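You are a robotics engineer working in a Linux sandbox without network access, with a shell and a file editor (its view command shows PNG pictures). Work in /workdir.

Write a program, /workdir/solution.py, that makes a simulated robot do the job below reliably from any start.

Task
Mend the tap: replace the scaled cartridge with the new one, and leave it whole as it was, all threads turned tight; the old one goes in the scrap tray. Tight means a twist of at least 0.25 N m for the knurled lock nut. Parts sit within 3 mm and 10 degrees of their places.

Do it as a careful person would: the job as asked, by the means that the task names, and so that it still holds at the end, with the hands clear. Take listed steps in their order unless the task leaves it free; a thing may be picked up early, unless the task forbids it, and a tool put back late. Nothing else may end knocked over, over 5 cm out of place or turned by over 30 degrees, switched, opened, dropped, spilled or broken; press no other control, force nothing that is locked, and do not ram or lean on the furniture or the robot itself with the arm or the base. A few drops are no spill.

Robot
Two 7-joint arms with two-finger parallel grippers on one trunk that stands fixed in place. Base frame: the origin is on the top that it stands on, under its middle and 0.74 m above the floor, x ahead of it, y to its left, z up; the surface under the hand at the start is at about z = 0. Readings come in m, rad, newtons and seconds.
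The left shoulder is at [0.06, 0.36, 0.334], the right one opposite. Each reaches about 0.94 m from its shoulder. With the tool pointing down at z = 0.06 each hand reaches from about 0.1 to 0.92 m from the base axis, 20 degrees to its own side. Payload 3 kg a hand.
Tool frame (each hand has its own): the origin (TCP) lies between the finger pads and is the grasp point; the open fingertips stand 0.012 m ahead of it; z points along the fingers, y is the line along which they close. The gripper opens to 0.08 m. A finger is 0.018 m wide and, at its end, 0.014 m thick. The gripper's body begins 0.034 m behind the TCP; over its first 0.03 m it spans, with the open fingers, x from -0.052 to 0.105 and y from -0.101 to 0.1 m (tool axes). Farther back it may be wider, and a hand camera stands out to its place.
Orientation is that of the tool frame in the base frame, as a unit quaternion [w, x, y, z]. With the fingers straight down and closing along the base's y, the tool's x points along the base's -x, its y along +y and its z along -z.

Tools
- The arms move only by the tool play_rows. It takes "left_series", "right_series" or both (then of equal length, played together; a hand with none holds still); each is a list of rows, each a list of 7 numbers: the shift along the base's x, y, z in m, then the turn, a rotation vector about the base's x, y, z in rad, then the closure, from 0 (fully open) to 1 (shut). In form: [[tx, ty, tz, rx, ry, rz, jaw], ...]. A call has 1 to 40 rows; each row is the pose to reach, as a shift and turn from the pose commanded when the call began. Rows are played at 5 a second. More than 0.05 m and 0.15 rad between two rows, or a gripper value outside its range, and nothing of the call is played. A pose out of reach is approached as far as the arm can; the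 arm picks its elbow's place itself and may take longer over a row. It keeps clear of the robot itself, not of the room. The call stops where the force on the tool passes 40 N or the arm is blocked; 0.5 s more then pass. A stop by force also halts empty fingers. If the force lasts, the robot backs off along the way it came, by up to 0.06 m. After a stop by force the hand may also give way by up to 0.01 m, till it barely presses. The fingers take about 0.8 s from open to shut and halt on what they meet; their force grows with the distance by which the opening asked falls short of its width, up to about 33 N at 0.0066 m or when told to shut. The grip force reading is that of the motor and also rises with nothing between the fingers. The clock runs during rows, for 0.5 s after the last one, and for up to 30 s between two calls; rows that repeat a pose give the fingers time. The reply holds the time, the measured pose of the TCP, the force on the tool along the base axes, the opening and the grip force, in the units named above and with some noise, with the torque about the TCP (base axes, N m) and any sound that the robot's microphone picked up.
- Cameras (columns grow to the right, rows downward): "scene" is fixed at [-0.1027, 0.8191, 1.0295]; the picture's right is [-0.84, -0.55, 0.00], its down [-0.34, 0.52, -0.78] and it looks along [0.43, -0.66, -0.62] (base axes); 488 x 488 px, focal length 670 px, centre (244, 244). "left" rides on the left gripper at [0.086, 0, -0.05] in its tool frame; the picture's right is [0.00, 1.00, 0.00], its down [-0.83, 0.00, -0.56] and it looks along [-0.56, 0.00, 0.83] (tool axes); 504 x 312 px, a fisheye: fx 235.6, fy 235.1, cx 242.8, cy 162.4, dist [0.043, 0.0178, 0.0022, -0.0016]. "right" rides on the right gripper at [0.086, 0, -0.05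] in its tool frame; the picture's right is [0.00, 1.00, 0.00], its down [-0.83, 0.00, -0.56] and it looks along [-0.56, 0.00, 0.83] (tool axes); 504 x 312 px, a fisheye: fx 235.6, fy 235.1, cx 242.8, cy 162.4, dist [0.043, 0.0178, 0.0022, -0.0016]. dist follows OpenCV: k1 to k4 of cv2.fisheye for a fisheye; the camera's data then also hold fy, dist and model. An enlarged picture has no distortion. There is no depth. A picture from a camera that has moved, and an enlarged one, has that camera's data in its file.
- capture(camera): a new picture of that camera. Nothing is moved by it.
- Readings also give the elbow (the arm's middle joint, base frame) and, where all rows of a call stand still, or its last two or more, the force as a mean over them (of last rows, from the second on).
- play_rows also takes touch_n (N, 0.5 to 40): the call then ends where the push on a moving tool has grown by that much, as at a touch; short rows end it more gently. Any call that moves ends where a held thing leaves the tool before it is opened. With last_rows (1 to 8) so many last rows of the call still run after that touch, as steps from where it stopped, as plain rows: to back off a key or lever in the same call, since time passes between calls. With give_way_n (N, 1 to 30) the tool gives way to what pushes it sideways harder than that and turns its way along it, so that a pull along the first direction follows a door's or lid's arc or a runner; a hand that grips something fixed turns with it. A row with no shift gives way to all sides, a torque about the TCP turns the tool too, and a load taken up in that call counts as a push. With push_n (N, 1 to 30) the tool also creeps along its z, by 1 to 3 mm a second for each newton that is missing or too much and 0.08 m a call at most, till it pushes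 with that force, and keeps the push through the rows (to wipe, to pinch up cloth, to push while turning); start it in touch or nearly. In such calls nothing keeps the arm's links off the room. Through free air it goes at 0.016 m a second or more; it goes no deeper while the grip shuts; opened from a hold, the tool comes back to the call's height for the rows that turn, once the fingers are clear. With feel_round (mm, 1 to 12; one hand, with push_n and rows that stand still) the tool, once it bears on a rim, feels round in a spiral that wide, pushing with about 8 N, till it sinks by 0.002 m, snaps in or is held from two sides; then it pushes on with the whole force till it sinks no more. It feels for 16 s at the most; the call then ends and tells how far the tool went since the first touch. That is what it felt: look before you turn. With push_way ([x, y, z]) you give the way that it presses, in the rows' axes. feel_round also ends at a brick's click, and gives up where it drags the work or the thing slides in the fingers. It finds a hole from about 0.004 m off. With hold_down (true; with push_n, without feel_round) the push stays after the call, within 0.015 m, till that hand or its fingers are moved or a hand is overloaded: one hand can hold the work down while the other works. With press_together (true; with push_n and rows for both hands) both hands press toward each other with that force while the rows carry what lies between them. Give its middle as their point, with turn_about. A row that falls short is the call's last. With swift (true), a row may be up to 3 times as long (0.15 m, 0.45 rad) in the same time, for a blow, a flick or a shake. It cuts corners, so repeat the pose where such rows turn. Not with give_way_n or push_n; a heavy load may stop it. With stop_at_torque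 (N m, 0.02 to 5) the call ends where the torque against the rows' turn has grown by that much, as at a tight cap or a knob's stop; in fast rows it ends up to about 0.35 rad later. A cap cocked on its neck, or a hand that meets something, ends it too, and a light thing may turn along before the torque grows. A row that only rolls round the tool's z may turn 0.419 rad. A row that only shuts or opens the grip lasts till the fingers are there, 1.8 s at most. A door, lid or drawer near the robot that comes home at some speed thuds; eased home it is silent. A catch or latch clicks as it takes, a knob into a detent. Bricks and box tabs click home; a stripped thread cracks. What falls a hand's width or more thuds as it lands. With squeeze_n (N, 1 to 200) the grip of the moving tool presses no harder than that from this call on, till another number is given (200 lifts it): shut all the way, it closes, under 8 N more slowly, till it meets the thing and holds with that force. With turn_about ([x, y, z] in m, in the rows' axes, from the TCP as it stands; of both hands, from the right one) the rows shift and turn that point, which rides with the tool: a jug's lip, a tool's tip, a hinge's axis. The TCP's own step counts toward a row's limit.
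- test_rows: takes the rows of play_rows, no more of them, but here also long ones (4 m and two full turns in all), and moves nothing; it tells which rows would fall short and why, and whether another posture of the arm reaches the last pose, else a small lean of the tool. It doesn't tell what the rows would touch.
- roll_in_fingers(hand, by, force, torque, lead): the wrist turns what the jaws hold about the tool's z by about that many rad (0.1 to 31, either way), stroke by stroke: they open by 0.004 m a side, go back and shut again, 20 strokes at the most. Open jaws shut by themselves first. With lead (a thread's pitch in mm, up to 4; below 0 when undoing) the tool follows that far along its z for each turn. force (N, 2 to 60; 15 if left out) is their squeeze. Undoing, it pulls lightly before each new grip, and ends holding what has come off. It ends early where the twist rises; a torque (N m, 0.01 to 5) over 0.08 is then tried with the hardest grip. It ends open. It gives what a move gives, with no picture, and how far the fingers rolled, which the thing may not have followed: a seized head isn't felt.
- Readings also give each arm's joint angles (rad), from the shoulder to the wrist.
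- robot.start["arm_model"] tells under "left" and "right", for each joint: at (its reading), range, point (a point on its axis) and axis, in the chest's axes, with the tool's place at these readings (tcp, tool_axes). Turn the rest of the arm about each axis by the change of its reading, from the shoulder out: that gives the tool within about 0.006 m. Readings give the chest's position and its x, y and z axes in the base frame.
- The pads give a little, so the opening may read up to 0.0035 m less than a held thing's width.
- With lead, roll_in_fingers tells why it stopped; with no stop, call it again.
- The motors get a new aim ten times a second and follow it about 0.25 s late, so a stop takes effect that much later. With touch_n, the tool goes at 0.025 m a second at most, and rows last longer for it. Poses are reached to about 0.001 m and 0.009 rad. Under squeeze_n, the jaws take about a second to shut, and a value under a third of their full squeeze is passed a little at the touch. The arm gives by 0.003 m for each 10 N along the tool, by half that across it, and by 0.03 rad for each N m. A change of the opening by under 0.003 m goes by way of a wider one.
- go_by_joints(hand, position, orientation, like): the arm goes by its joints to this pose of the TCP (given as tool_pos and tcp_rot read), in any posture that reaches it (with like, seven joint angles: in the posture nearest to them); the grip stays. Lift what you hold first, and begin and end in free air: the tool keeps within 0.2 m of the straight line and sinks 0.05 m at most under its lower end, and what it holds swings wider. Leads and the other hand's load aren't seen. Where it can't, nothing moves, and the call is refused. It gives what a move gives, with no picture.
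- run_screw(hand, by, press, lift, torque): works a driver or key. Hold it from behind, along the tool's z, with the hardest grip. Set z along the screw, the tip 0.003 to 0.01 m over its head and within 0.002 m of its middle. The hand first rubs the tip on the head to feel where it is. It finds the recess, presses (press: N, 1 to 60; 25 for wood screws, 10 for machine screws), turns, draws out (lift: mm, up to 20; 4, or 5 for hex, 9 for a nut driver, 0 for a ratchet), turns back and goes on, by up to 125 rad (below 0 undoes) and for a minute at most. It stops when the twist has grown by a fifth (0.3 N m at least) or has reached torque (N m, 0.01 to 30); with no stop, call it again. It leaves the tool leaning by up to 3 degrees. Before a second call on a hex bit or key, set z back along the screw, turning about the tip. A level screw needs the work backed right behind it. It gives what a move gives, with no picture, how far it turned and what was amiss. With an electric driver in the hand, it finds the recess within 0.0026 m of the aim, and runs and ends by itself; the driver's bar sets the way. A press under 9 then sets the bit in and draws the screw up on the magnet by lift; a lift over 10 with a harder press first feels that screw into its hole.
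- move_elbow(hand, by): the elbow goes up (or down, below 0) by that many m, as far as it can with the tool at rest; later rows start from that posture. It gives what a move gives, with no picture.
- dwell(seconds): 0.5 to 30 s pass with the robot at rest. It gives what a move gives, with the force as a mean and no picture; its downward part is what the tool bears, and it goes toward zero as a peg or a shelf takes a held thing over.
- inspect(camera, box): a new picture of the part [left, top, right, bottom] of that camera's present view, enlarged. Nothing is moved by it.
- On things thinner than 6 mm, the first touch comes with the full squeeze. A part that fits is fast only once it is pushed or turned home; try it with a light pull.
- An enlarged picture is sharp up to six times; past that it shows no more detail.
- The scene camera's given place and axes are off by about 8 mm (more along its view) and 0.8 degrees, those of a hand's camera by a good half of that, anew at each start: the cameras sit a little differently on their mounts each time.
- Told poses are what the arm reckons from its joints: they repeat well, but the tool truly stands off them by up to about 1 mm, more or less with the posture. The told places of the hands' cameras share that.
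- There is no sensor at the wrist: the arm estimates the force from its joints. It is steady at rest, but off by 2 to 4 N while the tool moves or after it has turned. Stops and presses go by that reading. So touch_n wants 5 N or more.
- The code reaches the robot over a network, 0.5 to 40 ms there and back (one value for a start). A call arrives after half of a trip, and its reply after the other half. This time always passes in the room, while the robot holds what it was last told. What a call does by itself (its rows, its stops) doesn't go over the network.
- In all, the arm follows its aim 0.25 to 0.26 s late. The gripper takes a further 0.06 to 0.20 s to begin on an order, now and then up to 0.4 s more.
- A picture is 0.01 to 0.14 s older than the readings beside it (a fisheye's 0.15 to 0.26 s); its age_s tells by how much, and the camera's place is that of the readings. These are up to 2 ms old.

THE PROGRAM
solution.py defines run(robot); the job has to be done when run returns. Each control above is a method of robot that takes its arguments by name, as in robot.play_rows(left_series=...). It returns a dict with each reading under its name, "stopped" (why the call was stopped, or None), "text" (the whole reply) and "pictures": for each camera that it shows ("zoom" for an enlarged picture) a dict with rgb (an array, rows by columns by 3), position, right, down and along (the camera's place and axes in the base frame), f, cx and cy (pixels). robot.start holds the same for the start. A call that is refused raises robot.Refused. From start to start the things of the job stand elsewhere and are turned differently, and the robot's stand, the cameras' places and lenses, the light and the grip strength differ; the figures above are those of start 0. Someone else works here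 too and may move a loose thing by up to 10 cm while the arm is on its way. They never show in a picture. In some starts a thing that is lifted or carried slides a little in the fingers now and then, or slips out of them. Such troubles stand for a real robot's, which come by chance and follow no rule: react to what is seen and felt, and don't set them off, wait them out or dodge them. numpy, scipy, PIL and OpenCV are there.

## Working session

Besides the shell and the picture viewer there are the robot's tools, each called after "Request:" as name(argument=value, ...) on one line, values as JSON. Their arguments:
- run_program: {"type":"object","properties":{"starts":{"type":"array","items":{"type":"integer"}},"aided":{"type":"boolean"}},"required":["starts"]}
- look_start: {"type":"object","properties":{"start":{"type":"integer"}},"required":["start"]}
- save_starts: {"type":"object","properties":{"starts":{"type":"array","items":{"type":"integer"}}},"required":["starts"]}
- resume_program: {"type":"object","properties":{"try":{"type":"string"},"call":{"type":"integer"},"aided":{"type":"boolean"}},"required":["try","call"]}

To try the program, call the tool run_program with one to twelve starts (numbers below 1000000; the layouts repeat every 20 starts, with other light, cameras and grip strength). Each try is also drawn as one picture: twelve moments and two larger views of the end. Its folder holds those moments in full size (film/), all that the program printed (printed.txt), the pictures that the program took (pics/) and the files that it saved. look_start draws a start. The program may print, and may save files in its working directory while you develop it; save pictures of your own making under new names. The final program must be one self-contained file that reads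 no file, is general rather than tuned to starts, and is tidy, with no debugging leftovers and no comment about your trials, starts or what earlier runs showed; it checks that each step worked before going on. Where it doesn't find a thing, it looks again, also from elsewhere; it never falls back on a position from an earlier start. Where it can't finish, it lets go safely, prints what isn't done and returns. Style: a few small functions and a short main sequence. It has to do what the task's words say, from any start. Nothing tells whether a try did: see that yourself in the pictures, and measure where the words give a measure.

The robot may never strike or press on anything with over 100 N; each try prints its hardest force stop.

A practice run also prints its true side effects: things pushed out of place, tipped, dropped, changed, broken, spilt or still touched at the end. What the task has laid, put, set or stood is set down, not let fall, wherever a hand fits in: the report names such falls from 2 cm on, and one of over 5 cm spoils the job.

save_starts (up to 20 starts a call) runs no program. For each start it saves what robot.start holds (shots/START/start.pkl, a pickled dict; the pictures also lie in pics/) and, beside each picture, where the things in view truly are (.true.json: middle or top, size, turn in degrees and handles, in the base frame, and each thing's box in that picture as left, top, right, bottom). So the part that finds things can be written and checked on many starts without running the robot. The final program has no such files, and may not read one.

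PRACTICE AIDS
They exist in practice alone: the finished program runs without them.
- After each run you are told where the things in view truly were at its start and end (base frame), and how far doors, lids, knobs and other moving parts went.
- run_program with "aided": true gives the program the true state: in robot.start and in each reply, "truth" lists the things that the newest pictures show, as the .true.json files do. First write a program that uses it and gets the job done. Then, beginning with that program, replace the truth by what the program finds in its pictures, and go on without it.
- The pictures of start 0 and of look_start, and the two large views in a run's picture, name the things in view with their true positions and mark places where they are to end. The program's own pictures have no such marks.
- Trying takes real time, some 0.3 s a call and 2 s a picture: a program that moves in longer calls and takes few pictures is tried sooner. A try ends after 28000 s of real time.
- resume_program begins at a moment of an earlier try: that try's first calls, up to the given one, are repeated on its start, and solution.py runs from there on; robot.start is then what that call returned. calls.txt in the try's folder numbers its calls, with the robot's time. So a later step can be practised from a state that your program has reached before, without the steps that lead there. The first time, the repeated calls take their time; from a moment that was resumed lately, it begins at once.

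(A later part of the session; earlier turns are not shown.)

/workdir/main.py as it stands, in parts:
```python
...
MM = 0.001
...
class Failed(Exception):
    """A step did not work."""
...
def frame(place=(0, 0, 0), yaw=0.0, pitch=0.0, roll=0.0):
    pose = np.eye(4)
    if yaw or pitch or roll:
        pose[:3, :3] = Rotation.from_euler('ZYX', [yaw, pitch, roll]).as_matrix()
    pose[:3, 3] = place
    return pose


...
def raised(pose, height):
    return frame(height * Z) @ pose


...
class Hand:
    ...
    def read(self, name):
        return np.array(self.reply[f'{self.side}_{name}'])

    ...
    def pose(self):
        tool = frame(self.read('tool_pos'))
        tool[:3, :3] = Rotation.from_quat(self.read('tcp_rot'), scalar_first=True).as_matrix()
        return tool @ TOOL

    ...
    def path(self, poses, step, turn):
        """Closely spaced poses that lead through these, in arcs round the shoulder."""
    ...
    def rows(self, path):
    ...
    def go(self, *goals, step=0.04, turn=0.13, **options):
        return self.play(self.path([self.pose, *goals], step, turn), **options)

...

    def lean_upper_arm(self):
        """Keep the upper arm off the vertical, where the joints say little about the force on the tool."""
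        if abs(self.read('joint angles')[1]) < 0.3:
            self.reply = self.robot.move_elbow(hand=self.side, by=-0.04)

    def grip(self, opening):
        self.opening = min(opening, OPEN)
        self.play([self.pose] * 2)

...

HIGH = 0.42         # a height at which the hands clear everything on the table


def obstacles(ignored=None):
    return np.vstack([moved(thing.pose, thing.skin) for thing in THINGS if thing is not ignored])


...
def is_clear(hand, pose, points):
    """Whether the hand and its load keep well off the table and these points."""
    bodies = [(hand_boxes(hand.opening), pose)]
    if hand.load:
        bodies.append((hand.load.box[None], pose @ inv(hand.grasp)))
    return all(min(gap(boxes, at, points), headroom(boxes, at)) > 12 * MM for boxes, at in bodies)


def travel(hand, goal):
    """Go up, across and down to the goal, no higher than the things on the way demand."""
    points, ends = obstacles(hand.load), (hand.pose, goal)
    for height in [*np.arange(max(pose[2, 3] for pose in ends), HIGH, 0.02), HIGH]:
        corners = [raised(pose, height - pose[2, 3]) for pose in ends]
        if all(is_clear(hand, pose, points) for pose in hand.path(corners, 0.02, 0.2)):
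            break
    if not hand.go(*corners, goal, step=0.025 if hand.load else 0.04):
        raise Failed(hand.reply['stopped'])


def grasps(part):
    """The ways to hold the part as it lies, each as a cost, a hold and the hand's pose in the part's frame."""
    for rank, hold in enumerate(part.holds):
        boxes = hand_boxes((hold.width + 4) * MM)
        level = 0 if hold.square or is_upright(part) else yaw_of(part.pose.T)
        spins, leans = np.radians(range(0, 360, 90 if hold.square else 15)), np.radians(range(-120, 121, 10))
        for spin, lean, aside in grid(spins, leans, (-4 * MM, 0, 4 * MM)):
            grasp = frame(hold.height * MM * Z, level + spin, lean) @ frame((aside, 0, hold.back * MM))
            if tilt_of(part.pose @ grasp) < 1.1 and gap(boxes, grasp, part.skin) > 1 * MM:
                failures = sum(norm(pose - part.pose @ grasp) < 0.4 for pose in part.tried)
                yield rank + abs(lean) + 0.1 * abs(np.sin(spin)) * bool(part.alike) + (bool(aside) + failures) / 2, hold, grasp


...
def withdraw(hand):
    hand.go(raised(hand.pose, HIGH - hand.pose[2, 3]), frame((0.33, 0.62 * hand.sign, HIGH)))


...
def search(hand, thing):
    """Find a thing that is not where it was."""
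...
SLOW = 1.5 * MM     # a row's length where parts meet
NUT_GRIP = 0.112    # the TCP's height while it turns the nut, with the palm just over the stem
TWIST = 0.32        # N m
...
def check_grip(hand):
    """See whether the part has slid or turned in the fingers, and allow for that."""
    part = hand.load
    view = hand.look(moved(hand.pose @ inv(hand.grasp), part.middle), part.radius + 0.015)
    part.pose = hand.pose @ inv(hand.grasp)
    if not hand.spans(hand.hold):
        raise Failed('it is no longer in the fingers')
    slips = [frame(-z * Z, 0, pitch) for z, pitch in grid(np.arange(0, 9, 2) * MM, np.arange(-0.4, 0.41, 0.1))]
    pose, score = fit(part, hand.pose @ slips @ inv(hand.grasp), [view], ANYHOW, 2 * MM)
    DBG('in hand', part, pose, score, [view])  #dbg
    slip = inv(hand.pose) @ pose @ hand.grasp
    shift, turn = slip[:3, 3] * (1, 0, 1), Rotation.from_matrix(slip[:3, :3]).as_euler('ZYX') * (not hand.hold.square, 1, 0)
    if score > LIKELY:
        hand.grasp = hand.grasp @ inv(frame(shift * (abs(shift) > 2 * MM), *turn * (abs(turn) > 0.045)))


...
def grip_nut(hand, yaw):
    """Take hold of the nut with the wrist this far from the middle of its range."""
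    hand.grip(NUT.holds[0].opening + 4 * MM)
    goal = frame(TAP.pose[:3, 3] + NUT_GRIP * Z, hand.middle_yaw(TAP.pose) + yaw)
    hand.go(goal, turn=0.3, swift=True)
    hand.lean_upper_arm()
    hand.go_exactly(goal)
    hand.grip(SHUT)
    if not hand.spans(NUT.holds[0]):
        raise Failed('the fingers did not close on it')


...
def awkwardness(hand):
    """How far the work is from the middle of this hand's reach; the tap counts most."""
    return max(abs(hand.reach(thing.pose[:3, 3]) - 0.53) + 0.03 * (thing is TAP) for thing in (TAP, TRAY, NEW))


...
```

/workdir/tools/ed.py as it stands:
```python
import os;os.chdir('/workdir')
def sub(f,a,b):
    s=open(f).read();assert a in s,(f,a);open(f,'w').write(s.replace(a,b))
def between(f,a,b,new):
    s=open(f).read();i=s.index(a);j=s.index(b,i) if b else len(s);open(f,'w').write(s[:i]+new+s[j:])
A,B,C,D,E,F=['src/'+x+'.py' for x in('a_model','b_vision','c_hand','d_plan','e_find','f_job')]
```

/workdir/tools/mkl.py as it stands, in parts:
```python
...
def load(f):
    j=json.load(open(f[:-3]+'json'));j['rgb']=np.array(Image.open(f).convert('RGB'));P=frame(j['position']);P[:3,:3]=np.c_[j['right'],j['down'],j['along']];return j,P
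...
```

```bash
cd /workdir && cut -c1-190 runs/031_start52/log.txt
```

```text
  3 confirm knurled lock nut 0.33 shift [-0.  -0.2  0. ] yaw 0.0 tilt 0.0 | err [-0.4  0.1 -0. ] yaw 10 tilt 0
grip [  0.   -0.3 111.8] yaw 24 tilt 0.2 F [-1.2 -1.2  0.4] M [-0.03 -0.08  0.02] 0.0437 31.1 [-0.51 -0.48  1.67  2.72  0.96  0.6   0.71] ([0.275, 0.05, 0.098], -10.0, 0) ([0.274, 0.05, 0.10
end True [  0.5  -0.1 110.7] yaw -224 tilt 0.2 F [-2.7 -9.7  0.7] M [ 0.76 -0.32 -0.32] 0.0437 30.9 [-0.2  -0.02  1.17  2.8   0.05  0.34 -2.99] ([0.275, 0.05, 0.097], 102.0, 0) ([0.274, 0.05
grip [  0.8   0.3 112.2] yaw 23 tilt 0.3 F [-1.1 -2.5 -0.7] M [-0.13 -0.22 -0.03] 0.0432 31.0 [-0.53 -0.32  1.65  2.75  0.76  0.48  0.84] ([0.275, 0.05, 0.097], 102.0, 0) ([0.274, 0.05, 0.10
end True [ -0.5   0.5 110.8] yaw -224 tilt 0.4 F [-5.1  4.7  5.3] M [ 0.59  0.2  -0.13] 0.0432 30.3 [-0.15 -0.02  1.12  2.8   0.04  0.36 -2.98] ([0.275, 0.05, 0.096], 215.0, 0) ([0.274, 0.05
grip [ -0.9  -0.7 112.2] yaw 24 tilt 0.3 F [-0.9 -0.4 -0.5] M [-0.04 -0.1   0.02] 0.0429 30.5 [-0.5  -0.52  1.66  2.72  1.01  0.61  0.68] ([0.275, 0.05, 0.096], 215.0, 0) ([0.274, 0.05, 0.10
end True [  0.3  -0.1 111.3] yaw -224 tilt 0.3 F [-4.6  2.1  9.2] M [ 0.92 -0.19 -0.09] 0.0424 29.4 [-0.18 -0.02  1.16  2.8   0.06  0.35 -2.99] ([0.275, 0.05, 0.095], -29.0, 0) ([0.274, 0.05
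grip [  0.2  -0.1 112.3] yaw 24 tilt 0.4 F [-2.3 -0.8  1. ] M [-0.01 -0.02 -0.1 ] 0.0432 31.0 [-0.5  -0.58  1.66  2.71  1.05  0.66  0.65] ([0.275, 0.05, 0.095], -29.0, 0) ([0.274, 0.05, 0.10
end True [ -0.1   0.1 110.6] yaw -224 tilt 0.1 F [-3.  -0.2  3.5] M [ 0.93 -0.33 -0.17] 0.0428 29.8 [-0.24 -0.02  1.22  2.8   0.05  0.35 -2.98] ([0.275, 0.05, 0.094], 87.0, 0) ([0.274, 0.05,
grip [  0.2  -0.1 111.2] yaw -15 tilt 0.1 F [-3.1 -2.3  0.9] M [ 0.15 -0.12 -0.01] 0.043 30.7 [-0.51 -0.56  1.67  2.71  1.05  0.65 -0.02] ([0.275, 0.05, 0.094], 87.0, 0) ([0.274, 0.05, 0.103
   !! 42 ['fingers rolled: 1.868', 'strokes: 3', 'stopped: the twist at the wrist rose to the torque asked for']
   ** 42 685.9 knurled lock nut LOST [0.275, 0.05, 0.094] -3.0 -> [0.275, 0.05, 0.093] -108.0 tilt 0
roll [  0.3  -0.4 111.2] yaw -72 tilt 0.4 F [-3.2 -2.3  1.6] M [ 0.29 -0.12 -0.05] 0.0654 0.1 [-0.54 -0.26  1.65  2.76  0.64  0.44 -0.74] ([0.275, 0.05, 0.093], -18.0, 0) ([0.274, 0.05, 0.10
grip [ -0.1   0.  111.9] yaw -14 tilt 0.4 F [-1.6 -1.7  0.7] M [ 0.37 -0.18  0.16] 0.0435 30.9 [-0.51 -0.47  1.66  2.73  0.96  0.58  0.05] ([0.275, 0.05, 0.093], -18.0, 0) ([0.274, 0.05, 0.1
   !! 49 ['stopped: the force on the tool passed its limit at 40 N (the readings are from after the stop); the commanded pose is now the measured one', 'fingers rolled: 1.833', 'strokes: 3']
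roll [  1.    0.7 112.4] yaw -123 tilt 0.4 F [-4.5 -0.4  6.2] M [ 0.52 -0.09 -0.19] 0.0432 22.8 [-0.44 -0.09  1.46  2.8   0.26  0.36 -1.36] ([0.275, 0.05, 0.093], -24.0, 0) ([0.274, 0.05, 0.
grip [ -0.4   0.1 112.2] yaw -14 tilt 0.4 F [-3.9 -2.6  0. ] M [-0.21  0.11 -0.05] 0.0429 30.6 [-0.52 -0.41  1.66  2.74  0.89  0.55  0.1 ] ([0.275, 0.05, 0.093], -24.0, 0) ([0.274, 0.05, 0.1
   !! 56 ['stopped: the force on the tool passed its limit at 40 N (the readings are from after the stop); the commanded pose is now the measured one', 'fingers rolled: 0.0', 'strokes: 1']
   ** 56 717.2 knurled lock nut LOST [0.275, 0.05, 0.093] -108.0 -> [0.275, 0.05, 0.093] -117.0 tilt 0
roll [ -0.4   0.  112.2] yaw -14 tilt 0.5 F [-1.7 -2.3  0.2] M [ 0.37 -0.07 -0.09] 0.0556 0.1 [-0.52 -0.41  1.66  2.73  0.88  0.55  0.1 ] ([0.275, 0.05, 0.093], -27.0, 0) ([0.274, 0.05, 0.10
grip [  0.   -0.3 111.9] yaw -14 tilt 0.3 F [-3.2 -2.9  0.2] M [ 0.41 -0.19  0.39] 0.0426 31.2 [-0.52 -0.42  1.66  2.74  0.88  0.55  0.11] ([0.275, 0.05, 0.093], -27.0, 0) ([0.274, 0.05, 0.1
   !! 63 ['fingers rolled: 1.047', 'strokes: 3', 'stopped: the twist at the wrist rose to the torque asked for']
roll [  0.3  -0.8 112.4] yaw -78 tilt 0.1 F [-4.1 -2.8  0.1] M [ 0.5  -0.19 -0.18] 0.065 0.0 [-0.52 -0.16  1.58  2.78  0.45  0.39 -0.71] ([0.275, 0.05, 0.093], -27.0, 0) ([0.274, 0.05, 0.102
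grip [  0.5  -0.2 112.3] yaw -14 tilt 0.2 F [-1.5 -2.2  1.6] M [ 0.14 -0.09 -0.06] 0.0424 30.6 [-0.52 -0.39  1.66  2.74  0.84  0.53  0.13] ([0.275, 0.05, 0.093], -27.0, 0) ([0.274, 0.05, 0.1
   !! 70 ['fingers rolled: 0.0', 'strokes: 2', 'stopped: the twist at the wrist rose to the torque asked for']
roll [  0.3  -0.1 112.2] yaw -17 tilt 0.0 F [-1.7 -0.4  0.2] M [-0.16  0.01 -0.12] 0.0646 0.2 [-0.52 -0.37  1.66  2.74  0.83  0.52  0.1 ] ([0.275, 0.05, 0.093], -30.0, 0) ([0.274, 0.05, 0.10
grip [  0.3  -0.1 112.1] yaw -14 tilt 0.0 F [-2.2 -0.1  1.8] M [-0.32 -0.17 -0.42] 0.0423 30.8 [-0.52 -0.38  1.66  2.74  0.84  0.52  0.13] ([0.275, 0.05, 0.093], -30.0, 0) ([0.274, 0.05, 0.1
   !! 74 ['fingers rolled: 0.0', 'strokes: 2', 'stopped: the twist at the wrist rose to the torque asked for']
roll [  0.9  -0.3 112.2] yaw -15 tilt 0.4 F [-0.9 -1.8 -0.5] M [0.22 0.2  0.02] 0.0643 0.0 [-0.52 -0.37  1.66  2.74  0.83  0.5   0.12] ([0.275, 0.05, 0.093], -30.0, 0) ([0.274, 0.05, 0.102],
TIME 204 {'play_rows': (63, 110), 'dwell': (1, 1), 'inspect': (1, 2), 'move_elbow': (3, 3), 'roll_in_fingers': (6, 88)}
FINAL {'new cartridge': ([0.274, 0.05, 0.102], -90.0, 0), 'heat limit ring': ([0.381, -0.16, 0.005], -90.0, 0), 'stem adapter': ([0.38, -0.08, 0.011], -90.0, 0), 'tap lever': ([0.394, -0.26,
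```

```bash
cd /workdir && python - <<'E'
import sys;sys.path.insert(0,'tools')
from ed import *
sub(F,'''    hand.lean_upper_arm()
''','')
between(C,'    def lean_upper_arm','    def grip(self','')
sub(F,"NUT_GRIP = 0.112    #","NUT_GRIP = 0.11     #")
sub(F,"0.03 * (thing is TAP)","0.1 * (thing is TAP)")
E
grep -B2 -A1 'other arm' runs/027_*/log.txt | cut -c10-250 | head -70
```

```text
start34/log.txt-  257 confirm knurled lock nut 0.45 shift [0.4 0.  0. ] yaw 0.0 tilt 0.0 | err [ 0.4  0.  -0.5] yaw -1 tilt 0
start34/log.txt-STEP take_off thrust ring 257 371.7
start34/log.txt:   !! 258 ['right hand out of reach, approached as far as the arm can: row 5 (row 5: the arm would meet the other arm; short by 0.038 m and 0.0 rad)']
start34/log.txt-  260 confirm scrap tray 0.39 shift [ 0.6 -0.6  0. ] yaw 0.2 tilt 0.0 | err [-0.1 -0.1 -0.2] yaw -0 tilt 0

start34/log.txt-  425 confirm tap lever 0.40 shift [-0.9 -0.9 -0. ] yaw 0.4 tilt 0.0 | err [-0.5 -0.4  0.3] yaw -0 tilt 0
start34/log.txt-PLAN knurled lock nut 26 [ 0.22   0.24   0.031 -0.003  0.     0.   ] [ 0.375  0.15   0.112 -0.003  0.     0.   ] room 6.3 cost 0.05
start34/log.txt:   !! 427 ['right hand out of reach, approached as far as the arm can: row 7 (row 7: the arm would meet the other arm; short by 0.013 m and 0.035 rad)']
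start34/log.txt-  429 confirm knurled lock nut 0.41 shift [ 0.8 -0.1  0. ] yaw 0.0 tilt 0.0 | err [ 0.9 -0.4 -0.5] yaw -1 tilt 0
start34/log.txt:   !! 430 ['right hand out of reach, approached as far as the arm can: row 1 (row 1: the arm would meet the other arm; short by 0.009 m and 0.0 rad)']
start34/log.txt:   !! 431 ['right hand out of reach, approached as far as the arm can: row 1 (row 1: the arm would meet the other arm; short by 0.01 m and 0.0 rad)']
start34/log.txt:   !! 432 ['right hand out of reach, approached as far as the arm can: row 1 (row 1: the arm would meet the other arm; short by 0.01 m and 0.0 rad)']
start34/log.txt-knurled lock nut: the hand did not get to its place

start46/log.txt-  147 confirm dome cover 0.31 shift [-0.2  0.1  0. ] yaw 0.0 tilt 0.0 | err [-0.2  0.1 -0.3] yaw 1 tilt 0
start46/log.txt-STEP take_off heat limit ring 147 216.2
start46/log.txt:   !! 148 ['right hand out of reach, approached as far as the arm can: row 5 (row 5: the arm would meet the other arm; short by 0.033 m and 0.0 rad)']
start46/log.txt-  150 confirm scrap tray 0.32 shift [0.4 0.1 0. ] yaw -0.3 tilt 0.0 | err [-0.2  0.1 -0.2] yaw -0 tilt 0

start46/log.txt-  153 confirm stem adapter 0.52 shift [-0.2 -0.1  0. ] yaw -1.4 tilt 0.0 | err [-0.  -0.1 -0.1] yaw -1 tilt 0
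start46/log.txt-  154 confirm tap lever 0.07 shift [-6.6  5.7 -0. ] yaw -0.4 tilt 0.0 | err [-7.   5.3  0.3] yaw -0 tilt 0
start46/log.txt:   !! 155 ['right hand out of reach, approached as far as the arm can: row 1 (row 1: the arm would meet the other arm; short by 0.033 m and 0.0 rad)']
start46/log.txt-  157 confirm tap lever 0.07 shift [-3.1  4.1  0. ] yaw -0.4 tilt 0.0 | err [-3.4  3.6  0.3] yaw -0 tilt 0

start46/log.txt-  561 confirm tap lever 0.39 shift [ 0.1 -0.2  0. ] yaw 0.0 tilt 0.0 | err [-0.2 -0.7  0.3] yaw -0 tilt 0
start46/log.txt-PLAN dome cover 33 [ 0.14   0.14   0.036 -0.002  0.     0.   ] [ 0.325  0.2    0.11  -0.002  0.     0.   ] room 3.1 cost 0.15
start46/log.txt:   !! 563 ['right hand out of reach, approached as far as the arm can: row 8 (row 8: the arm would meet the other arm; short by 0.01 m and 0.017 rad)']
start46/log.txt-  565 confirm dome cover 0.37 shift [-0.3  0.4  0. ] yaw 0.0 tilt 0.0 | err [-0.2  0.  -0.3] yaw 1 tilt 0

start51/log.txt-  88 confirm tap lever 0.36 shift [0.  0.1 0. ] yaw 0.2 tilt 0.0 | err [-1.  -0.   0.3] yaw 0 tilt 0
start51/log.txt-STEP take_off stem adapter 88 134.1
start51/log.txt:   !! 89 ['right hand out of reach, approached as far as the arm can: row 5 (row 5: the arm would meet the other arm; short by 0.011 m and 0.0 rad)']
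start51/log.txt-  91 confirm scrap tray 0.43 shift [-0.1  0.1  0. ] yaw -0.0 tilt 0.0 | err [-0.3 -0.1 -0.2] yaw 0 tilt 0

start51/log.txt-  594 confirm tap lever 0.44 shift [0.1 0.  0. ] yaw 0.1 tilt 0.0 | err [-1.2  0.2  0.3] yaw 0 tilt 0
start51/log.txt-PLAN tap lever 11 [0.24  0.24  0.014 0.004 0.    0.   ] [0.275 0.05  0.143 0.002 0.    0.   ] room 7.1 cost 0.03
start51/log.txt:   !! 596 ['right hand out of reach, approached as far as the arm can: row 8 (row 8: the arm would meet the other arm; short by 0.028 m and 0.0 rad)']
start51/log.txt-  598 confirm tap lever 0.37 shift [ 0.3 -0.2  0. ] yaw -0.2 tilt 0.0 | err [-0.9  0.1  0.3] yaw 0 tilt 0
start51/log.txt:   !! 599 ['right hand out of reach, approached as far as the arm can: row 1 (row 1: the arm would meet the other arm; short by 0.01 m and 0.0 rad)']
start51/log.txt:   !! 600 ['right hand out of reach, approached as far as the arm can: row 1 (row 1: the arm would meet the other arm; short by 0.01 m and 0.0 rad)']
start51/log.txt:   !! 601 ['right hand out of reach, approached as far as the arm can: row 1 (row 1: the arm would meet the other arm; short by 0.01 m and 0.0 rad)']
start51/log.txt-tap lever: the hand did not get to its place

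start52/log.txt-  118 confirm stem adapter 0.53 shift [-0.3  0.1  0. ] yaw 0.4 tilt 0.0 | err [-0.8  0.6 -0.1] yaw 0 tilt 0
start52/log.txt-  119 confirm tap lever 0.18 shift [0.7 0.2 0. ] yaw 0.5 tilt 0.0 | err [-0.  -0.1  0.3] yaw -0 tilt 0
start52/log.txt:   !! 120 ['left hand would fall short: row 4, 5 (row 4: the arm would meet the other arm; short by 0.034 m and 0.0 rad; another posture of the arm reaches the last pose)']
start52/log.txt:   !! 121 ['left hand would fall short: row 4, 5 (row 4: the arm would meet the other arm; short by 0.034 m and 0.0 rad; another posture of the arm reaches the last pose)']
start52/log.txt:   !! 122 ['left hand would fall short: row 4, 5 (row 4: the arm would meet the other arm; short by 0.034 m and 0.0 rad; another posture of the arm reaches the last pose)']
start52/log.txt:   !! 123 ['left hand would fall short: row 5, 6 (row 5: the arm would meet the other arm; short by 0.034 m and 0.0 rad; another posture of the arm reaches the last pose)']
start52/log.txt-PLAN dome cover 33 [ 0.275  0.05   0.11  -0.526  0.     0.   ] [ 0.26  -0.26   0.036 -0.526  0.     0.   ] room 3.3 cost 0.17

start55/log.txt-  117 confirm stem adapter 0.46 shift [ 0.4 -0.3  0. ] yaw -0.4 tilt 0.0 | err [-0.6  0.7 -0.1] yaw -1 tilt 0
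start55/log.txt-STEP take_off dome cover 117 167.7
start55/log.txt:   !! 118 ['left hand out of reach, approached as far as the arm can: row 4 (row 4: the arm would meet the other arm; short by 0.036 m and 0.0 rad)']
start55/log.txt-  120 confirm scrap tray 0.37 shift [1.3 0.1 0. ] yaw -0.4 tilt 0.0 | err [-1.7 -0.2 -0.2] yaw -1 tilt 0

start55/log.txt-  302 confirm stem adapter 0.55 shift [ 0.2  0.1 -0. ] yaw 0.1 tilt 0.0 | err [-1.9  0.6 -0.1] yaw -0 tilt 0
start55/log.txt-  303 confirm tap lever 0.43 shift [-0.1  0.3 -0. ] yaw -0.2 tilt 0.0 | err [-1.  -0.   0.3] yaw -1 tilt 0
start55/log.txt:   !! 304 ['left hand would fall short: row 4, 5 (row 4: the arm would meet the other arm; short by 0.012 m and 0.0 rad; no clear posture reaches the last pose from here; it does with the tool turned by [-0.262, 0.0, 0.0] rad
start55/log.txt:   !! 305 ['left hand would fall short: row 5 (row 5: the arm would meet the other arm; short by 0.09 m and 0.0 rad; another posture of the arm reaches the last pose)']
start55/log.txt:   !! 306 ['left hand would fall short: row 4, 5 (row 4: the arm would meet the other arm; short by 0.024 m and 0.052 rad; no clear posture reaches the last pose from here; it does with the tool turned by [-0.244, 0.07, 0.0] 
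start55/log.txt-PLAN scaled cartridge 65 [ 0.324 -0.1    0.134 -0.003  0.     0.   ] [ 0.266 -0.325  0.072 -1.047  0.     0.   ] room 15.0 cost 0.12

start55/log.txt-  576 confirm tap lever 0.44 shift [ 0.5 -0.1 -0. ] yaw 0.5 tilt 0.0 | err [-0.  -1.4  0.3] yaw -0 tilt 0
start55/log.txt-PLAN stem adapter 14 [ 0.14  -0.161  0.019 -0.004  0.     0.   ] [ 0.324 -0.1    0.14  -0.003  0.     0.   ] room 2.6 cost 0.40
start55/log.txt:   !! 578 ['left hand out of reach, approached as far as the arm can: row 7 (row 7: the arm would meet the other arm; short by 0.034 m and 0.105 rad)']
start55/log.txt-  580 confirm stem adapter 0.56 shift [0.1 0.4 0. ] yaw -0.3 tilt 0.0 | err [-0.5  0.7 -0.1] yaw -1 tilt 0
start55/log.txt:   !! 581 ['left hand out of reach, approached as far as the arm can: row 1 (row 1: the arm would meet the other arm; short by 0.007 m and 0.0 rad)']
start55/log.txt:   !! 582 ['left hand out of reach, approached as far as the arm can: row 1 (row 1: the arm would meet the other arm; short by 0.01 m and 0.0 rad)']
start55/log.txt:   !! 583 ['left hand out of reach, approached as far as the arm can: row 1 (row 1: the arm would meet the other arm; short by 0.01 m and 0.0 rad)']
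```

```bash
cd /workdir && cat src/*.py > main.py && cat > solution.py <<'E'
import sys; sys.path[:0]=['/workdir','/workdir/tools']
import dbg,numpy as np,os,re
os.environ['Q']='1'
def exp(M,robot):
    globals().update({k:v for k,v in vars(M).items() if k!='run' and k[0]!='_'})
    L,R=Hand(robot,'left'),Hand(robot,'right')
    withdraw(L);R.go(frame((.4,0,.42)))
    for idle in ((.33,.62,.42),(.40,.74,.42),(.12,.85,.42)):
        L.reply=R.reply;L.go(frame(idle));R.reply=L.reply
        print('idle',L.pose[:3,3].round(2),L.read('joint angles'),L.read('elbow'))
        for z,pitch in((.02,0),(.1,0),(.22,0),(.33,.6)):
            out=[]
            for x in (.12,.16,.2,.24,.28,.32):
                ys=np.arange(0.04,.41,.02)
                path=[R.pose,frame((.3,0,z),0,pitch)]+[frame((x,y,z),0,pitch) for y in ys]
                t=robot.test_rows(**R.rows(path))['text']
                m=re.search(r'row ([\d, ]+) \(row \d+: (.*?);',t)
                out.append('%.2f:%s'%(x,'ok' if not m else '%.2f %s'%(ys[int(m[1].split(',')[0])-2],m[2][-12:])))
            print(z,out)
def run(robot): dbg.go(robot,exp)
E
```

```text
(no output)
```

Request:
run_program(starts=[0], aided=true)

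```text
start 0: the program ran to its end; ended at 11 s after 77 calls; force stops 0; side effects: none; picture: runs/032_start0/film.png
truly, at the start (base frame, m): new cartridge middle [0.208, -0.03, 0.037], turned -42.0 degrees; tap lever middle [0.299, 0.05, 0.14], turned -90.0 degrees; dome cover middle [0.325, 0.05, 0.1], turned -90.0 degrees; scrap top [0.186, -0.169, 0.004], turned -23.0 degrees; leaflet middle [0.559, -0.004, 0.133], turned -92.0 degrees; tool box lid middle [0.614, 0.57, 0.167], turned to -0.0 degrees (shut 0.0, open 105.0)
truly, at the end (base frame, m): new cartridge middle [0.208, -0.03, 0.037], turned -42.0 degrees; tap lever middle [0.299, 0.05, 0.14], turned -90.0 degrees; dome cover middle [0.325, 0.05, 0.1], turned -90.0 degrees; scrap top [0.186, -0.169, 0.004], turned -23.0 degrees; leaflet middle [0.559, -0.004, 0.133], turned -92.0 degrees
truly, parts that move: tool box lid turns from 0 (shut) to 105 (open) degrees: -0 at the start, -0 to -0 on the way, -0 at the end
```

```bash
cd /workdir && cut -c1-230 runs/032_start0/log.txt
```

```text
idle [0.33 0.62 0.42] [-0.206 -0.66  -0.445  2.4   -0.272  1.361 -0.508] [-0.0791  0.367   0.6292]
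0.02 ["0.12:0.04 robot's body", "0.16:0.22 robot's body", "0.20:0.26 robot's body", "0.24:0.28 robot's body", '0.28:ok', '0.32:0.40 is stretched']
0.1 ["0.12:0.18 robot's body", "0.16:0.22 robot's body", "0.20:0.26 robot's body", "0.24:0.30 robot's body", '0.28:ok', '0.32:ok']
0.22 ['0.12:0.14 he other arm', '0.16:0.22 he other arm', '0.20:0.24 he other arm', '0.24:0.38 he other arm', '0.28:ok', '0.32:ok']
0.33 ['0.12:0.16 he other arm', '0.16:0.40 is stretched', '0.20:0.40 is stretched', '0.24:0.38 is stretched', '0.28:0.36 is stretched', '0.32:0.34 is stretched']
idle [0.4  0.74 0.42] [-0.131 -0.201 -0.654  2.018 -0.126  1.29  -0.742] [0.0541 0.41   0.657 ]
0.02 ["0.12:0.04 robot's body", "0.16:0.22 robot's body", "0.20:0.26 robot's body", "0.24:0.28 robot's body", '0.28:ok', '0.32:0.40 is stretched']
0.1 ["0.12:0.18 robot's body", "0.16:0.22 robot's body", "0.20:0.26 robot's body", "0.24:0.30 robot's body", '0.28:ok', '0.32:ok']
0.22 ['0.12:0.14 he other arm', '0.16:0.22 he other arm', '0.20:0.26 he other arm', '0.24:0.36 he other arm', '0.28:ok', '0.32:ok']
0.33 ['0.12:0.16 he other arm', '0.16:0.40 is stretched', '0.20:0.40 is stretched', '0.24:0.38 is stretched', '0.28:0.36 is stretched', '0.32:0.34 is stretched']
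idle [0.12 0.85 0.42] [-0.356 -0.4   -0.951  2.07  -0.33   1.325 -1.187] [-0.0371  0.395   0.6439]
0.02 ["0.12:0.04 robot's body", "0.16:0.22 robot's body", "0.20:0.26 robot's body", "0.24:0.28 robot's body", '0.28:ok', '0.32:0.40 is stretched']
0.1 ["0.12:0.18 robot's body", '0.16:0.22 he other arm', "0.20:0.26 robot's body", '0.24:0.30 he other arm', '0.28:ok', '0.32:ok']
0.22 ['0.12:0.14 he other arm', '0.16:0.18 he other arm', '0.20:0.24 he other arm', '0.24:0.34 he other arm', '0.28:ok', '0.32:ok']
0.33 ['0.12:0.14 he other arm', '0.16:0.22 he other arm', '0.20:0.40 is stretched', '0.24:0.38 is stretched', '0.28:0.36 is stretched', '0.32:0.34 is stretched']
TIME 64 {'play_rows': (5, 7), 'test_rows': (72, 56)}
FINAL {'new cartridge': ([0.208, -0.03, 0.037], -42.0, 0), 'tap lever': ([0.299, 0.05, 0.14], -90.0, 3), 'dome cover': ([0.325, 0.05, 0.1], -90.0, 0), 'leaflet': ([0.559, -0.004, 0.133], -92.0, 0)}
```

```bash
cd /workdir && python - <<'E'
import pickle,glob,numpy as np
np.set_printoptions(suppress=True,linewidth=200,precision=2)
for run,lo,hi,side in (('34',248,262,'right'),('34',420,470,'right'),('51',590,640,'right'),('55',572,620,'left')):
  last=None
  for f in sorted(glob.glob('runs/027_start%s/fit_*.pkl'%run)):
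    if not lo<=int(f[-8:-4])<=hi: continue
    d=pickle.load(open(f,'rb'));r=d['read'];p=np.array(r[side+'_tool_pos']);q=np.array(r[side+'_joint angles']);o='left' if side=='right' else 'right'
    if last is not None and abs(q-last).max()<0.05: continue
    last=q
    print(run,f[-8:-4],d['tag'][:7],d['name'][:8],p,q,np.array(r[side+'_elbow']),'other',np.array(r[o+'_elbow']),np.array(r[o+'_tool_pos']))
E
```

```text
34 0249 in hand knurled  [0.22 0.24 0.05] [ 0.9   0.71  0.41  1.9  -0.45  0.62  1.6 ] [ 0.2  -0.13  0.53] other [-0.06  0.34  0.64] [0.33 0.62 0.42]
34 0257 confirm knurled  [0.22 0.24 0.08] [ 0.87  0.64  0.46  1.92 -0.43  0.67  1.59] [ 0.19 -0.15  0.54] other [-0.06  0.34  0.64] [0.33 0.62 0.42]
34 0260 confirm scrap tr [0.22 0.24 0.22] [ 0.79  0.39  0.57  1.91 -0.26  0.91  1.48] [ 0.16 -0.2   0.6 ] other [-0.06  0.34  0.64] [0.33 0.62 0.42]
34 0420 confirm scaled c [0.34 0.08 0.33] [ 1.03  0.17 -0.21  1.85  0.46  1.56  0.71] [ 0.14 -0.25  0.63] other [-0.06  0.34  0.64] [0.33 0.62 0.42]
34 0429 confirm knurled  [0.23 0.23 0.33] [ 1.38  0.21 -0.1   1.8   0.06  1.15  1.25] [ 0.1  -0.22  0.63] other [-0.06  0.34  0.64] [0.33 0.62 0.42]
34 0436 confirm scrap tr [0.34 0.06 0.33] [ 1.03  0.12 -0.24  1.93  0.44  1.56  0.68] [ 0.14 -0.27  0.64] other [-0.06  0.34  0.64] [0.33 0.62 0.42]
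34 0450 examine knurled  [0.3  0.15 0.17] [0.59 0.4  0.47 2.   0.2  0.99 0.92] [ 0.2  -0.22  0.6 ] other [-0.06  0.34  0.64] [0.33 0.62 0.42]
34 0455 confirm knurled  [0.22 0.24 0.08] [ 0.78  0.68  0.56  1.91 -0.55  0.7  -0.17] [ 0.21 -0.15  0.54] other [-0.06  0.34  0.64] [0.33 0.62 0.42]
34 0467 in hand knurled  [0.37 0.15 0.19] [ 0.7   0.35  0.33  2.02 -0.15  0.8   1.11] [ 0.18 -0.22  0.6 ] other [-0.06  0.34  0.64] [0.33 0.62 0.42]
51 0592 confirm scrap tr [0.34 0.08 0.33] [-0.36  0.61  1.42  1.88 -0.07  1.45  1.13] [ 0.27 -0.35  0.59] other [-0.07  0.35  0.64] [0.33 0.62 0.42]
51 0598 confirm tap leve [0.24 0.24 0.32] [ 0.32  0.48  1.13  1.76 -0.47  1.2   1.57] [ 0.21 -0.23  0.6 ] other [-0.07  0.35  0.64] [0.33 0.62 0.42]
51 0605 confirm scrap tr [0.34 0.   0.33] [-0.74  0.55  1.65  2.08 -0.04  1.46  1.03] [ 0.23 -0.41  0.61] other [-0.07  0.35  0.64] [0.33 0.62 0.42]
51 0615 examine tap leve [0.29 0.15 0.17] [ 0.02  0.73  1.13  2.01 -0.36  1.01  1.31] [ 0.3  -0.28  0.55] other [-0.07  0.35  0.64] [0.33 0.62 0.42]
51 0619 confirm tap leve [0.24 0.24 0.06] [ 0.95  0.67  0.34  1.9  -0.35  0.64  2.03] [ 0.19 -0.14  0.53] other [-0.07  0.35  0.64] [0.33 0.62 0.42]
51 0631 in hand tap leve [0.28 0.05 0.18] [1.   0.01 0.09 2.52 0.   0.61 1.6 ] [ 0.1  -0.28  0.65] other [-0.07  0.35  0.64] [0.33 0.62 0.42]
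55 0573 confirm scrap tr [ 0.34 -0.18  0.33] [-1.46 -0.64  2.1   1.48  0.89  1.83  0.61] [0.11 0.13 0.56] other [-0.04 -0.31  0.64] [ 0.33 -0.62  0.42]
55 0580 confirm stem ada [ 0.17 -0.17  0.33] [-0.3  -0.35  1.52  2.05  0.48  1.19  1.  ] [-0.01  0.25  0.63] other [-0.04 -0.31  0.64] [ 0.33 -0.62  0.42]
55 0587 confirm scrap tr [ 0.34 -0.18  0.33] [-1.47 -0.65  2.13  1.46  0.9   1.83  0.63] [0.11 0.13 0.56] other [-0.04 -0.31  0.64] [ 0.33 -0.62  0.42]
55 0598 examine stem ada [ 0.19 -0.18  0.13] [-1.46 -0.44  2.69  2.06  0.71  0.96  0.74] [0.07 0.16 0.59] other [-0.04 -0.31  0.64] [ 0.33 -0.62  0.42]
```

```bash
cd /workdir && grep -h '~~' runs/02[3-7]_*/log.txt runs/017_*/log.txt | grep -v 'knurled' | cut -c1-170 | head -60; echo; grep -hE '^ +[0-9]+ in hand' runs/02[67]_*/log.txt | python -c "
import sys,re,numpy as np,collections
D=collections.defaultdict(list)
for l in sys.stdin:
    m=re.search(r'in hand (.*?) (\d\.\d\d) shift \[(.*?)\] yaw (\S+) tilt (\S+) \| err \[(.*?)\]',l)
    if m: D[m[1]].append([float(m[2]),*map(float,m[3].split()),float(m[4]),float(m[5]),*map(float,m[6].split())])
np.set_printoptions(suppress=True,linewidth=200,precision=1)
for k,v in D.items():
    v=np.array(v);print(k,len(v),'score min %.2f'%v[:,0].min(),'mean',v[:,1:].mean(0),'sd',v[:,1:].std(0),'max',abs(v[:,1:]).max(0))
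"
```

```text
   ~~ 273 429.4 scaled cartridge in hand [ 6.1  0.3 32.5 -8.6  0. ] -> [ 6.6 -0.2 31.3 -0.8  0. ] at [0.323, 0.049, 0.147]
   ~~ 292 454.0 thrust ring in hand [ 4.6 -0.3 32.5 -5.7  1. ] -> [ 4.5 -0.5 32.4 -5.2  9. ] at [0.326, 0.62, 0.387]
   ~~ 292 454.0 scaled cartridge in hand [ 5.2  0.4 31.4  0.3  1. ] -> [ 5.5 -0.5 31.4 -0.2  9. ] at [0.325, 0.62, 0.388]
         ~~^^^^^
                              ~~~~~~~~^^^
                                                                    ~~~~~~~~^^^
    ~~~~~~~^^^^^^^^^^^^^^^^^^^^^^^^^^^^^^^^^^
    ~~~~~^^^^^^^^^^^^^^^^^^^^^^^^^^^^^^^^^^^^^^^^^^^^^^^^^^^^^^^
    ~~~~~~^^^^^^^^^^^^
         ~~^^^^^
    ~~~~~~~~~~~~~~~~~~~~~~~~~~~~~^^^^^^^
                                                            ~~~~~~~^^^^^^^^^^^^^^^^^^^^^^^^^^^^^^^^^^^^^^^^^^^^^^^^^^
    ~~~~~^^^^^^^^^^^^^^^^^^^^^^^^^^^^^^^^^^^^^^^^^^^^^^^^^^^^^^^
    ~~~~~~^^^^^^^^^^^^
    ~~~~~~~^^^^^^^^^^^^^^^^^^^^^^^^^^^^^^^^^^
    ~~~~~^^^^^^^^^^^^^^^^^^^^^^^^^^^^^^^^^^^^^^^^^^^^^^^^^^^^^^^
    ~~~~~~^^^^^^^^^^^^
         ~~^^^^^
    ~~~~~~~~~~~~~~~~~~~~~~~~~~~~~^^^^^^^
                                                            ~~~~~~~^^^^^^^^^^^^^^^^^^^^^^^^^^^^^^^^^^^^^^^^^^^^^^^^^^
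    ~~~~~^^^^^^^^^^^^^^^^^^^^^^^^^^^^^^^^^^^^^^^^^^^^^^^^^^^^^^^
    ~~~~~~^^^^^^^^^^^^
   ~~ 538 811.1 new cartridge in hand [ -5.1  -1.2  10.2 161.6   0. ] -> [ -5.8  -1.1  11.  161.6   5. ] at [0.223, -0.127, 0.067]
    ~~~~~~~^^^^^^^^^^^^^^^^^^^^^^^^^^^^^^^^^^
    ~~~~~^^^^^^^^^^^^^^^^^^^^^^^^^^^^^^^^^^^^^^^^^^^^^^^^^^^^^^^
    ~~~~~~^^^^^^^^^^^^
         ~~^^^^^
    ~~~~~~~~~~~~~~~~~~~~~~~~~~~~~^^^^^^^
                                                            ~~~~~~~^^^^^^^^^^^^^^^^^^^^^^^^^^^^^^^^^^^^^^^^^^^^^^^^^^
    ~~~~~^^^^^^^^^^^^^^^^^^^^^^^^^^^^^^^^^^^^^^^^^^^^^^^^^^^^^^^
    ~~~~~~^^^^^^^^^^^^
   ~~ 223 444.5 heat limit ring in hand [-0.  -0.4  8.8  0.2  0. ] -> [-0.4 -0.1  9.4 12.2  0. ] at [0.326, 0.101, 0.158]
   ~~ 81 138.0 tap lever in hand [25.7  0.1  3.   0.3  3. ] -> [25.7 -0.3  2.8 -0.1  0. ] at [0.252, 0.26, 0.021]
   ~~ 335 491.2 thrust ring in hand [ -0.8  -0.9  10.8 -87.7   1. ] -> [-1.2 -1.2 10.8 20.4 91. ] at [0.281, 0.184, 0.031]
   ~~ 335 491.2 scaled cartridge in hand [ -0.9   0.1   9.4 -84.7   1. ] -> [-1.3 -0.2  9.4  8.4 91. ] at [0.28, 0.185, 0.032]
   ~~ 340 494.8 thrust ring in hand [-1.5 -0.7 10.8 21.4 91. ] -> [-1.1 -1.1 10.6 34.5 91. ] at [0.281, 0.184, 0.022]
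   ~~ 341 496.9 thrust ring in hand [-1.1 -1.1 10.6 34.5 91. ] -> [-1.1 -0.6 10.7 12.  91. ] at [0.281, 0.184, 0.015]
   ~~ 341 496.9 scaled cartridge in hand [-1.8 -0.1  9.9 15.5 91. ] -> [-1.8  0.4 10.   9.  91. ] at [0.28, 0.185, 0.015]
   ~~ 82 145.9 tap lever in hand [25.2  0.3  3.3  0.3  3. ] -> [25.5 -0.   2.7  0.2  1. ] at [0.435, -0.32, 0.021]
   ~~ 81 140.7 tap lever in hand [25.8  0.1  3.   0.1  3. ] -> [26.  -0.1  2.5  0.1  0. ] at [0.174, 0.081, 0.021]
   ~~ 81 133.8 tap lever in hand [24.6 -0.4  2.5 -0.2  3. ] -> [24.9  0.4  2.9 -0.3  1. ] at [0.212, 0.24, 0.021]
   ~~ 335 480.7 thrust ring in hand [-0.7 -0.6  9.7 -0.1  0. ] -> [ -0.8  -0.5   9.6 -24.1   0. ] at [0.275, 0.05, 0.156]
   ~~ 336 489.2 thrust ring in hand [ -0.8  -0.5   9.6 -24.1   0. ] -> [  0.1   1.1  11.7 -23.1   0. ] at [0.541, -0.319, 0.02]
   ~~ 81 139.2 tap lever in hand [24.2  0.5  3.8  0.1  3. ] -> [24.4  0.4  3.7 -0.2  0. ] at [0.376, -0.24, 0.021]
   ~~ 81 138.4 tap lever in hand [25.3  0.3  2.3 -0.2  3. ] -> [25.1  0.1  2.6  0.4  1. ] at [0.355, 0.1, 0.021]
   ~~ 175 255.1 heat limit ring in hand [-0.1  0.3  7.7 44.7  0. ] -> [-0.1 -0.4  8.  61.7  0. ] at [0.24, -0.2, 0.022]
   ~~ 81 140.1 tap lever in hand [25.7 -0.2  2.9 -0.2  3. ] -> [25.8  0.   2.5  0.2  0. ] at [0.374, 0.001, 0.021]
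   ~~ 349 490.6 scaled cartridge in hand [ 2.5 -0.6 32.4  1.1  0. ] -> [ 1.1 -0.2 37.8  0.1  0. ] at [0.324, 0.25, 0.132]
   ~~ 80 139.3 tap lever in hand [26.4  0.3  2.6  0.2  3. ] -> [25.7  0.3  3.5  0.6  1. ] at [0.173, 0.081, 0.021]
   ~~ 81 129.4 tap lever in hand [25.   0.1  2.9  0.5  3. ] -> [25.2 -0.3  3.5  0.9  0. ] at [0.374, 0.32, 0.021]
   ~~ 81 130.8 tap lever in hand [24.4  0.3  3.2  0.3  3. ] -> [24.4  0.   3.4 -0.3  1. ] at [0.252, 0.32, 0.021]
   ~~ 81 133.5 tap lever in hand [25.1  0.7  3.1  0.2  3. ] -> [25.2  0.5  2.8  0.2  1. ] at [0.253, 0.281, 0.022]
   ~~ 82 137.1 tap lever in hand [24.2 -0.2  2.6  0.2  3. ] -> [24.7 -0.2  2.9  0.7  0. ] at [0.455, -0.32, 0.02]
   ~~ 81 133.7 tap lever in hand [26.2  0.4  3.3 -0.2  3. ] -> [25.6  0.6  3.2 -1.   0. ] at [0.474, -0.079, 0.022]
   ~~ 81 126.5 tap lever in hand [24.7 -0.2  3.3 -0.2  3. ] -> [24.8  0.2  2.9 -0.3  1. ] at [0.215, 0.24, 0.021]
   ~~ 81 127.1 tap lever in hand [26.5 -0.   2.9  0.5  3. ] -> [25.6 -0.5  2.6  0.6  1. ] at [0.395, -0.26, 0.022]
   ~~ 331 443.7 scaled cartridge in hand [ 2.1 -0.4 31.5  0.5  0. ] -> [ 0.8 -0.3 36.6  0.5  0. ] at [0.274, 0.05, 0.133]
   ~~ 81 126.8 tap lever in hand [24.5  0.1  3.1  0.3  3. ] -> [24.8 -0.6  3.1  0.3  0. ] at [0.336, 0.099, 0.021]
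         ~~^^^^^
                     ~~~~~~~~~~~~~~~~~~~~~^^

tap lever 27 score min 0.33 mean [ 2.3 -0.1 -0.6 -0.   2.4  1.3 -0.1 -1.1] sd [0.7 0.4 0.6 0.3 1.5 0.6 0.5 0.4] max [3.5 1.9 2.3 0.6 4.1 2.5 1.5 2. ]
stem adapter 27 score min 0.36 mean [ 1.   0.1 -0.7 -0.   0.7  1.2  0.1 -0.8] sd [0.6 0.6 0.5 0.7 0.4 0.5 0.7 0.5] max [2.2 1.8 1.9 2.  2.  2.2 1.7 1.9]
dome cover 26 score min 0.22 mean [-0.2  0.   0.  -0.   0.5  0.1  0.  -0.1] sd [0.5 0.2 0.5 0.1 0.3 0.4 0.4 0.4] max [1.1 0.6 1.3 0.4 1.3 0.9 0.7 1. ]
heat limit ring 32 score min 0.40 mean [ 0.7 -0.1 -0.6  0.1  1.1  0.6 -0.1 -0.5] sd [0.6 0.2 0.6 0.5 0.3 0.6 0.5 0.4] max [2.6 0.7 1.6 1.3 1.7 2.  1.1 1.8]
knurled lock nut 26 score min 0.42 mean [-0.2 -0.   0.2  0.   0.4 -0.3  0.   0.2] sd [0.5 0.1 0.4 0.2 0.2 0.5 0.4 0.5] max [1.4 0.3 1.  0.4 0.7 1.1 0.9 1.4]
thrust ring 25 score min 0.19 mean [ 1.   0.2 -0.7  0.   4.   0.6  0.2 -0.6] sd [ 0.3  1.   0.6  0.6 14.1  0.5  0.9  0.5] max [ 1.4  4.6  3.   2.3 72.9  1.3  4.2  1.7]
scaled cartridge 12 score min 0.27 mean [ 0.  -0.1 -1.3  0.   0.8  0.5  0.1 -0.7] sd [0.5 0.5 1.8 0.4 0.3 0.5 0.5 0.5] max [1.  1.3 6.  0.7 1.2 1.6 0.8 1.3]
new cartridge 11 score min 0.35 mean [-0.3  0.  -0.5  0.5  1.1 -0.1  0.3 -0.9] sd [0.6 0.4 0.8 0.7 0.5 0.7 0.5 0.4] max [1.4 0.7 1.9 1.9 2.1 1.3 1.2 1.8]
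```

```bash
cd /workdir && python - <<'E'
import sys;sys.path.insert(0,'tools')
from ed import *
between(D,'def travel','def grasps','''def travel(hand, goal):
    """Go up, across and down to the goal, no higher than the things on the way demand."""
    points, ends = obstacles(hand.load), (hand.pose, goal)
    lowest = min(LOW, max(pose[2, 3] for pose in ends))
    for height in [*np.arange(lowest, HIGH, 0.02), HIGH]:
        corners = [raised(pose, max(height - pose[2, 3], 0)) for pose in ends]
        if all(is_clear(hand, pose, points) for pose in hand.path(corners, 0.02, 0.2)):
            break
    if not hand.go(*corners, goal, step=0.025 if hand.load else 0.04):
        raise Failed(hand.reply['stopped'])


''')
sub(D,'''HIGH = 0.42         # a height at which the hands clear everything on the table
''','''LOW = 0.16          # a height at which a hand and its load clear the loose parts, wherever they are
HIGH = 0.42         # a height at which they clear everything on the table
''')
sub(F,"shift * (abs(shift) > 2 * MM)","shift * (abs(shift) / MM > (4, 0, 2))")
E
cat > tools/final.sh <<'E'
#!/bin/bash
cd /workdir; cat src/*.py > main.py; grep -v '#dbg$' main.py > solution.py; python -m pyflakes solution.py 2>/dev/null; python -c "import ast;ast.parse(open('solution.py').read())"; wc -l solution.py
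E
cat > tools/dev.sh <<'E'
#!/bin/bash
cd /workdir; cat src/*.py > main.py; printf "import sys; sys.path.insert(0,'/workdir')\nimport dbg\ndef run(robot): dbg.go(robot)\n" > solution.py
E
chmod +x tools/*.sh; tools/final.sh
```

```text
1062 solution.py
```

Request:
run_program(starts=[72,62,63])

```text
start 72: the program ran to its end; ended at 916 s after 652 calls; force stops 0; side effects: none; picture: runs/033_start72/film.png
truly, at the start (base frame, m): new cartridge middle [0.21, 0.083, 0.037], turned -148.0 degrees; tap lever middle [0.249, 0.05, 0.14], turned -90.0 degrees; dome cover middle [0.275, 0.05, 0.1], turned -90.0 degrees; scrap top [0.243, -0.123, 0.004], turned -177.0 degrees; leaflet middle [0.534, 0.092, 0.133], turned -78.0 degrees; tool box lid middle [0.564, 0.57, 0.167], turned to -0.0 degrees (shut 0.0, open 105.0)
truly, at the end (base frame, m): tap lever middle [0.249, 0.05, 0.139], turned -90.0 degrees; dome cover middle [0.275, 0.05, 0.1], turned -89.0 degrees; scaled cartridge middle [0.261, -0.111, 0.041], turned -90.0 degrees; scrap top [0.243, -0.123, 0.004], turned -177.0 degrees; tool box lid middle [0.564, 0.57, 0.167], turned to -0.0 degrees (shut 0.0, open 105.0); tool box middle [0.565, 0.57, 0.062], turned -87.0 degrees
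truly, parts that move: tool box lid turns from 0 (shut) to 105 (open) degrees: -0 at the start, -0 to -0 on the way, -0 at the end
heat limit ring: it is not where it was

start 62: the program ran to its end; ended at 1026 s after 712 calls; force stops 1, the hardest at 40 N; side effects: none; picture: runs/033_start62/film.png
truly, at the start (base frame, m): new cartridge middle [0.153, -0.087, 0.037], turned -29.0 degrees; tap lever middle [0.349, 0.1, 0.14], turned -90.0 degrees; dome cover middle [0.375, 0.1, 0.1], turned -90.0 degrees; scrap top [0.365, -0.2, 0.004], turned -90.0 degrees; leaflet middle [0.616, 0.113, 0.133], turned -102.0 degrees; scrap tray middle [0.365, -0.2, 0.015], turned -90.0 degrees
truly, at the end (base frame, m): new cartridge middle [0.374, 0.1, 0.102], turned -90.0 degrees; stem adapter middle [0.375, 0.1, 0.132], turned -91.0 degrees; tap lever middle [0.43, 0.413, 0.016], turned 179.0 degrees; dome cover middle [0.375, 0.1, 0.1], turned -90.0 degrees; scaled cartridge middle [0.365, -0.201, 0.041], turned -90.0 degrees; scrap top [0.365, -0.2, 0.004], turned -90.0 degrees; tool box lid middle [0.664, 0.62, 0.167], turned to -0.0 degrees (shut 0.0, open 105.0)
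truly, parts that move: tool box lid turns from 0 (shut) to 105 (open) degrees: -0 at the start, -0 to -0 on the way, -0 at the end
tap lever: stopped in row 9 (left hand): the held thing left the tool; the commanded pose is now the measured one
tap lever: there is no way to grip it
tap lever: there is no way to grip it
tap lever: there is no way to grip it
tap lever: there is no way to grip it
tap lever: there is no way to grip it
Stopped: gave up on the tap lever. Not done: put_on tap lever

start 63: the program ran to its end; ended at 947 s after 656 calls; force stops 0; side effects: none; picture: runs/033_start63/film.png
truly, at the start (base frame, m): new cartridge middle [0.344, -0.043, 0.037], turned 15.0 degrees; tap lever middle [0.299, 0.1, 0.14], turned -90.0 degrees; dome cover middle [0.325, 0.1, 0.1], turned -90.0 degrees; scrap top [0.315, -0.2, 0.004], turned -90.0 degrees; leaflet middle [0.599, 0.097, 0.133], turned -94.0 degrees; tool box lid middle [0.614, 0.62, 0.167], turned to -0.0 degrees (shut 0.0, open 105.0); tool box middle [0.615, 0.62, 0.062], turned -87.0 degrees
truly, at the end (base frame, m): new cartridge middle [0.324, 0.1, 0.102], turned -90.0 degrees; tap lever middle [0.299, 0.1, 0.14], turned -91.0 degrees; dome cover middle [0.325, 0.1, 0.1], turned -90.0 degrees; scaled cartridge middle [0.323, -0.175, 0.041], turned -90.0 degrees; scrap top [0.315, -0.2, 0.004], turned -90.0 degrees; tool box lid middle [0.614, 0.62, 0.167], turned to -0.0 degrees (shut 0.0, open 105.0)
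truly, parts that move: tool box lid turns from 0 (shut) to 105 (open) degrees: -0 at the start, -0 to -0 on the way, -0 at the end
heat limit ring: stopped in row 11 (right hand): the held thing left the tool; the commanded pose is now the measured one
knurled lock nut: stopped in row 19 (right hand): the held thing left the tool; the commanded pose is now the measured one
```

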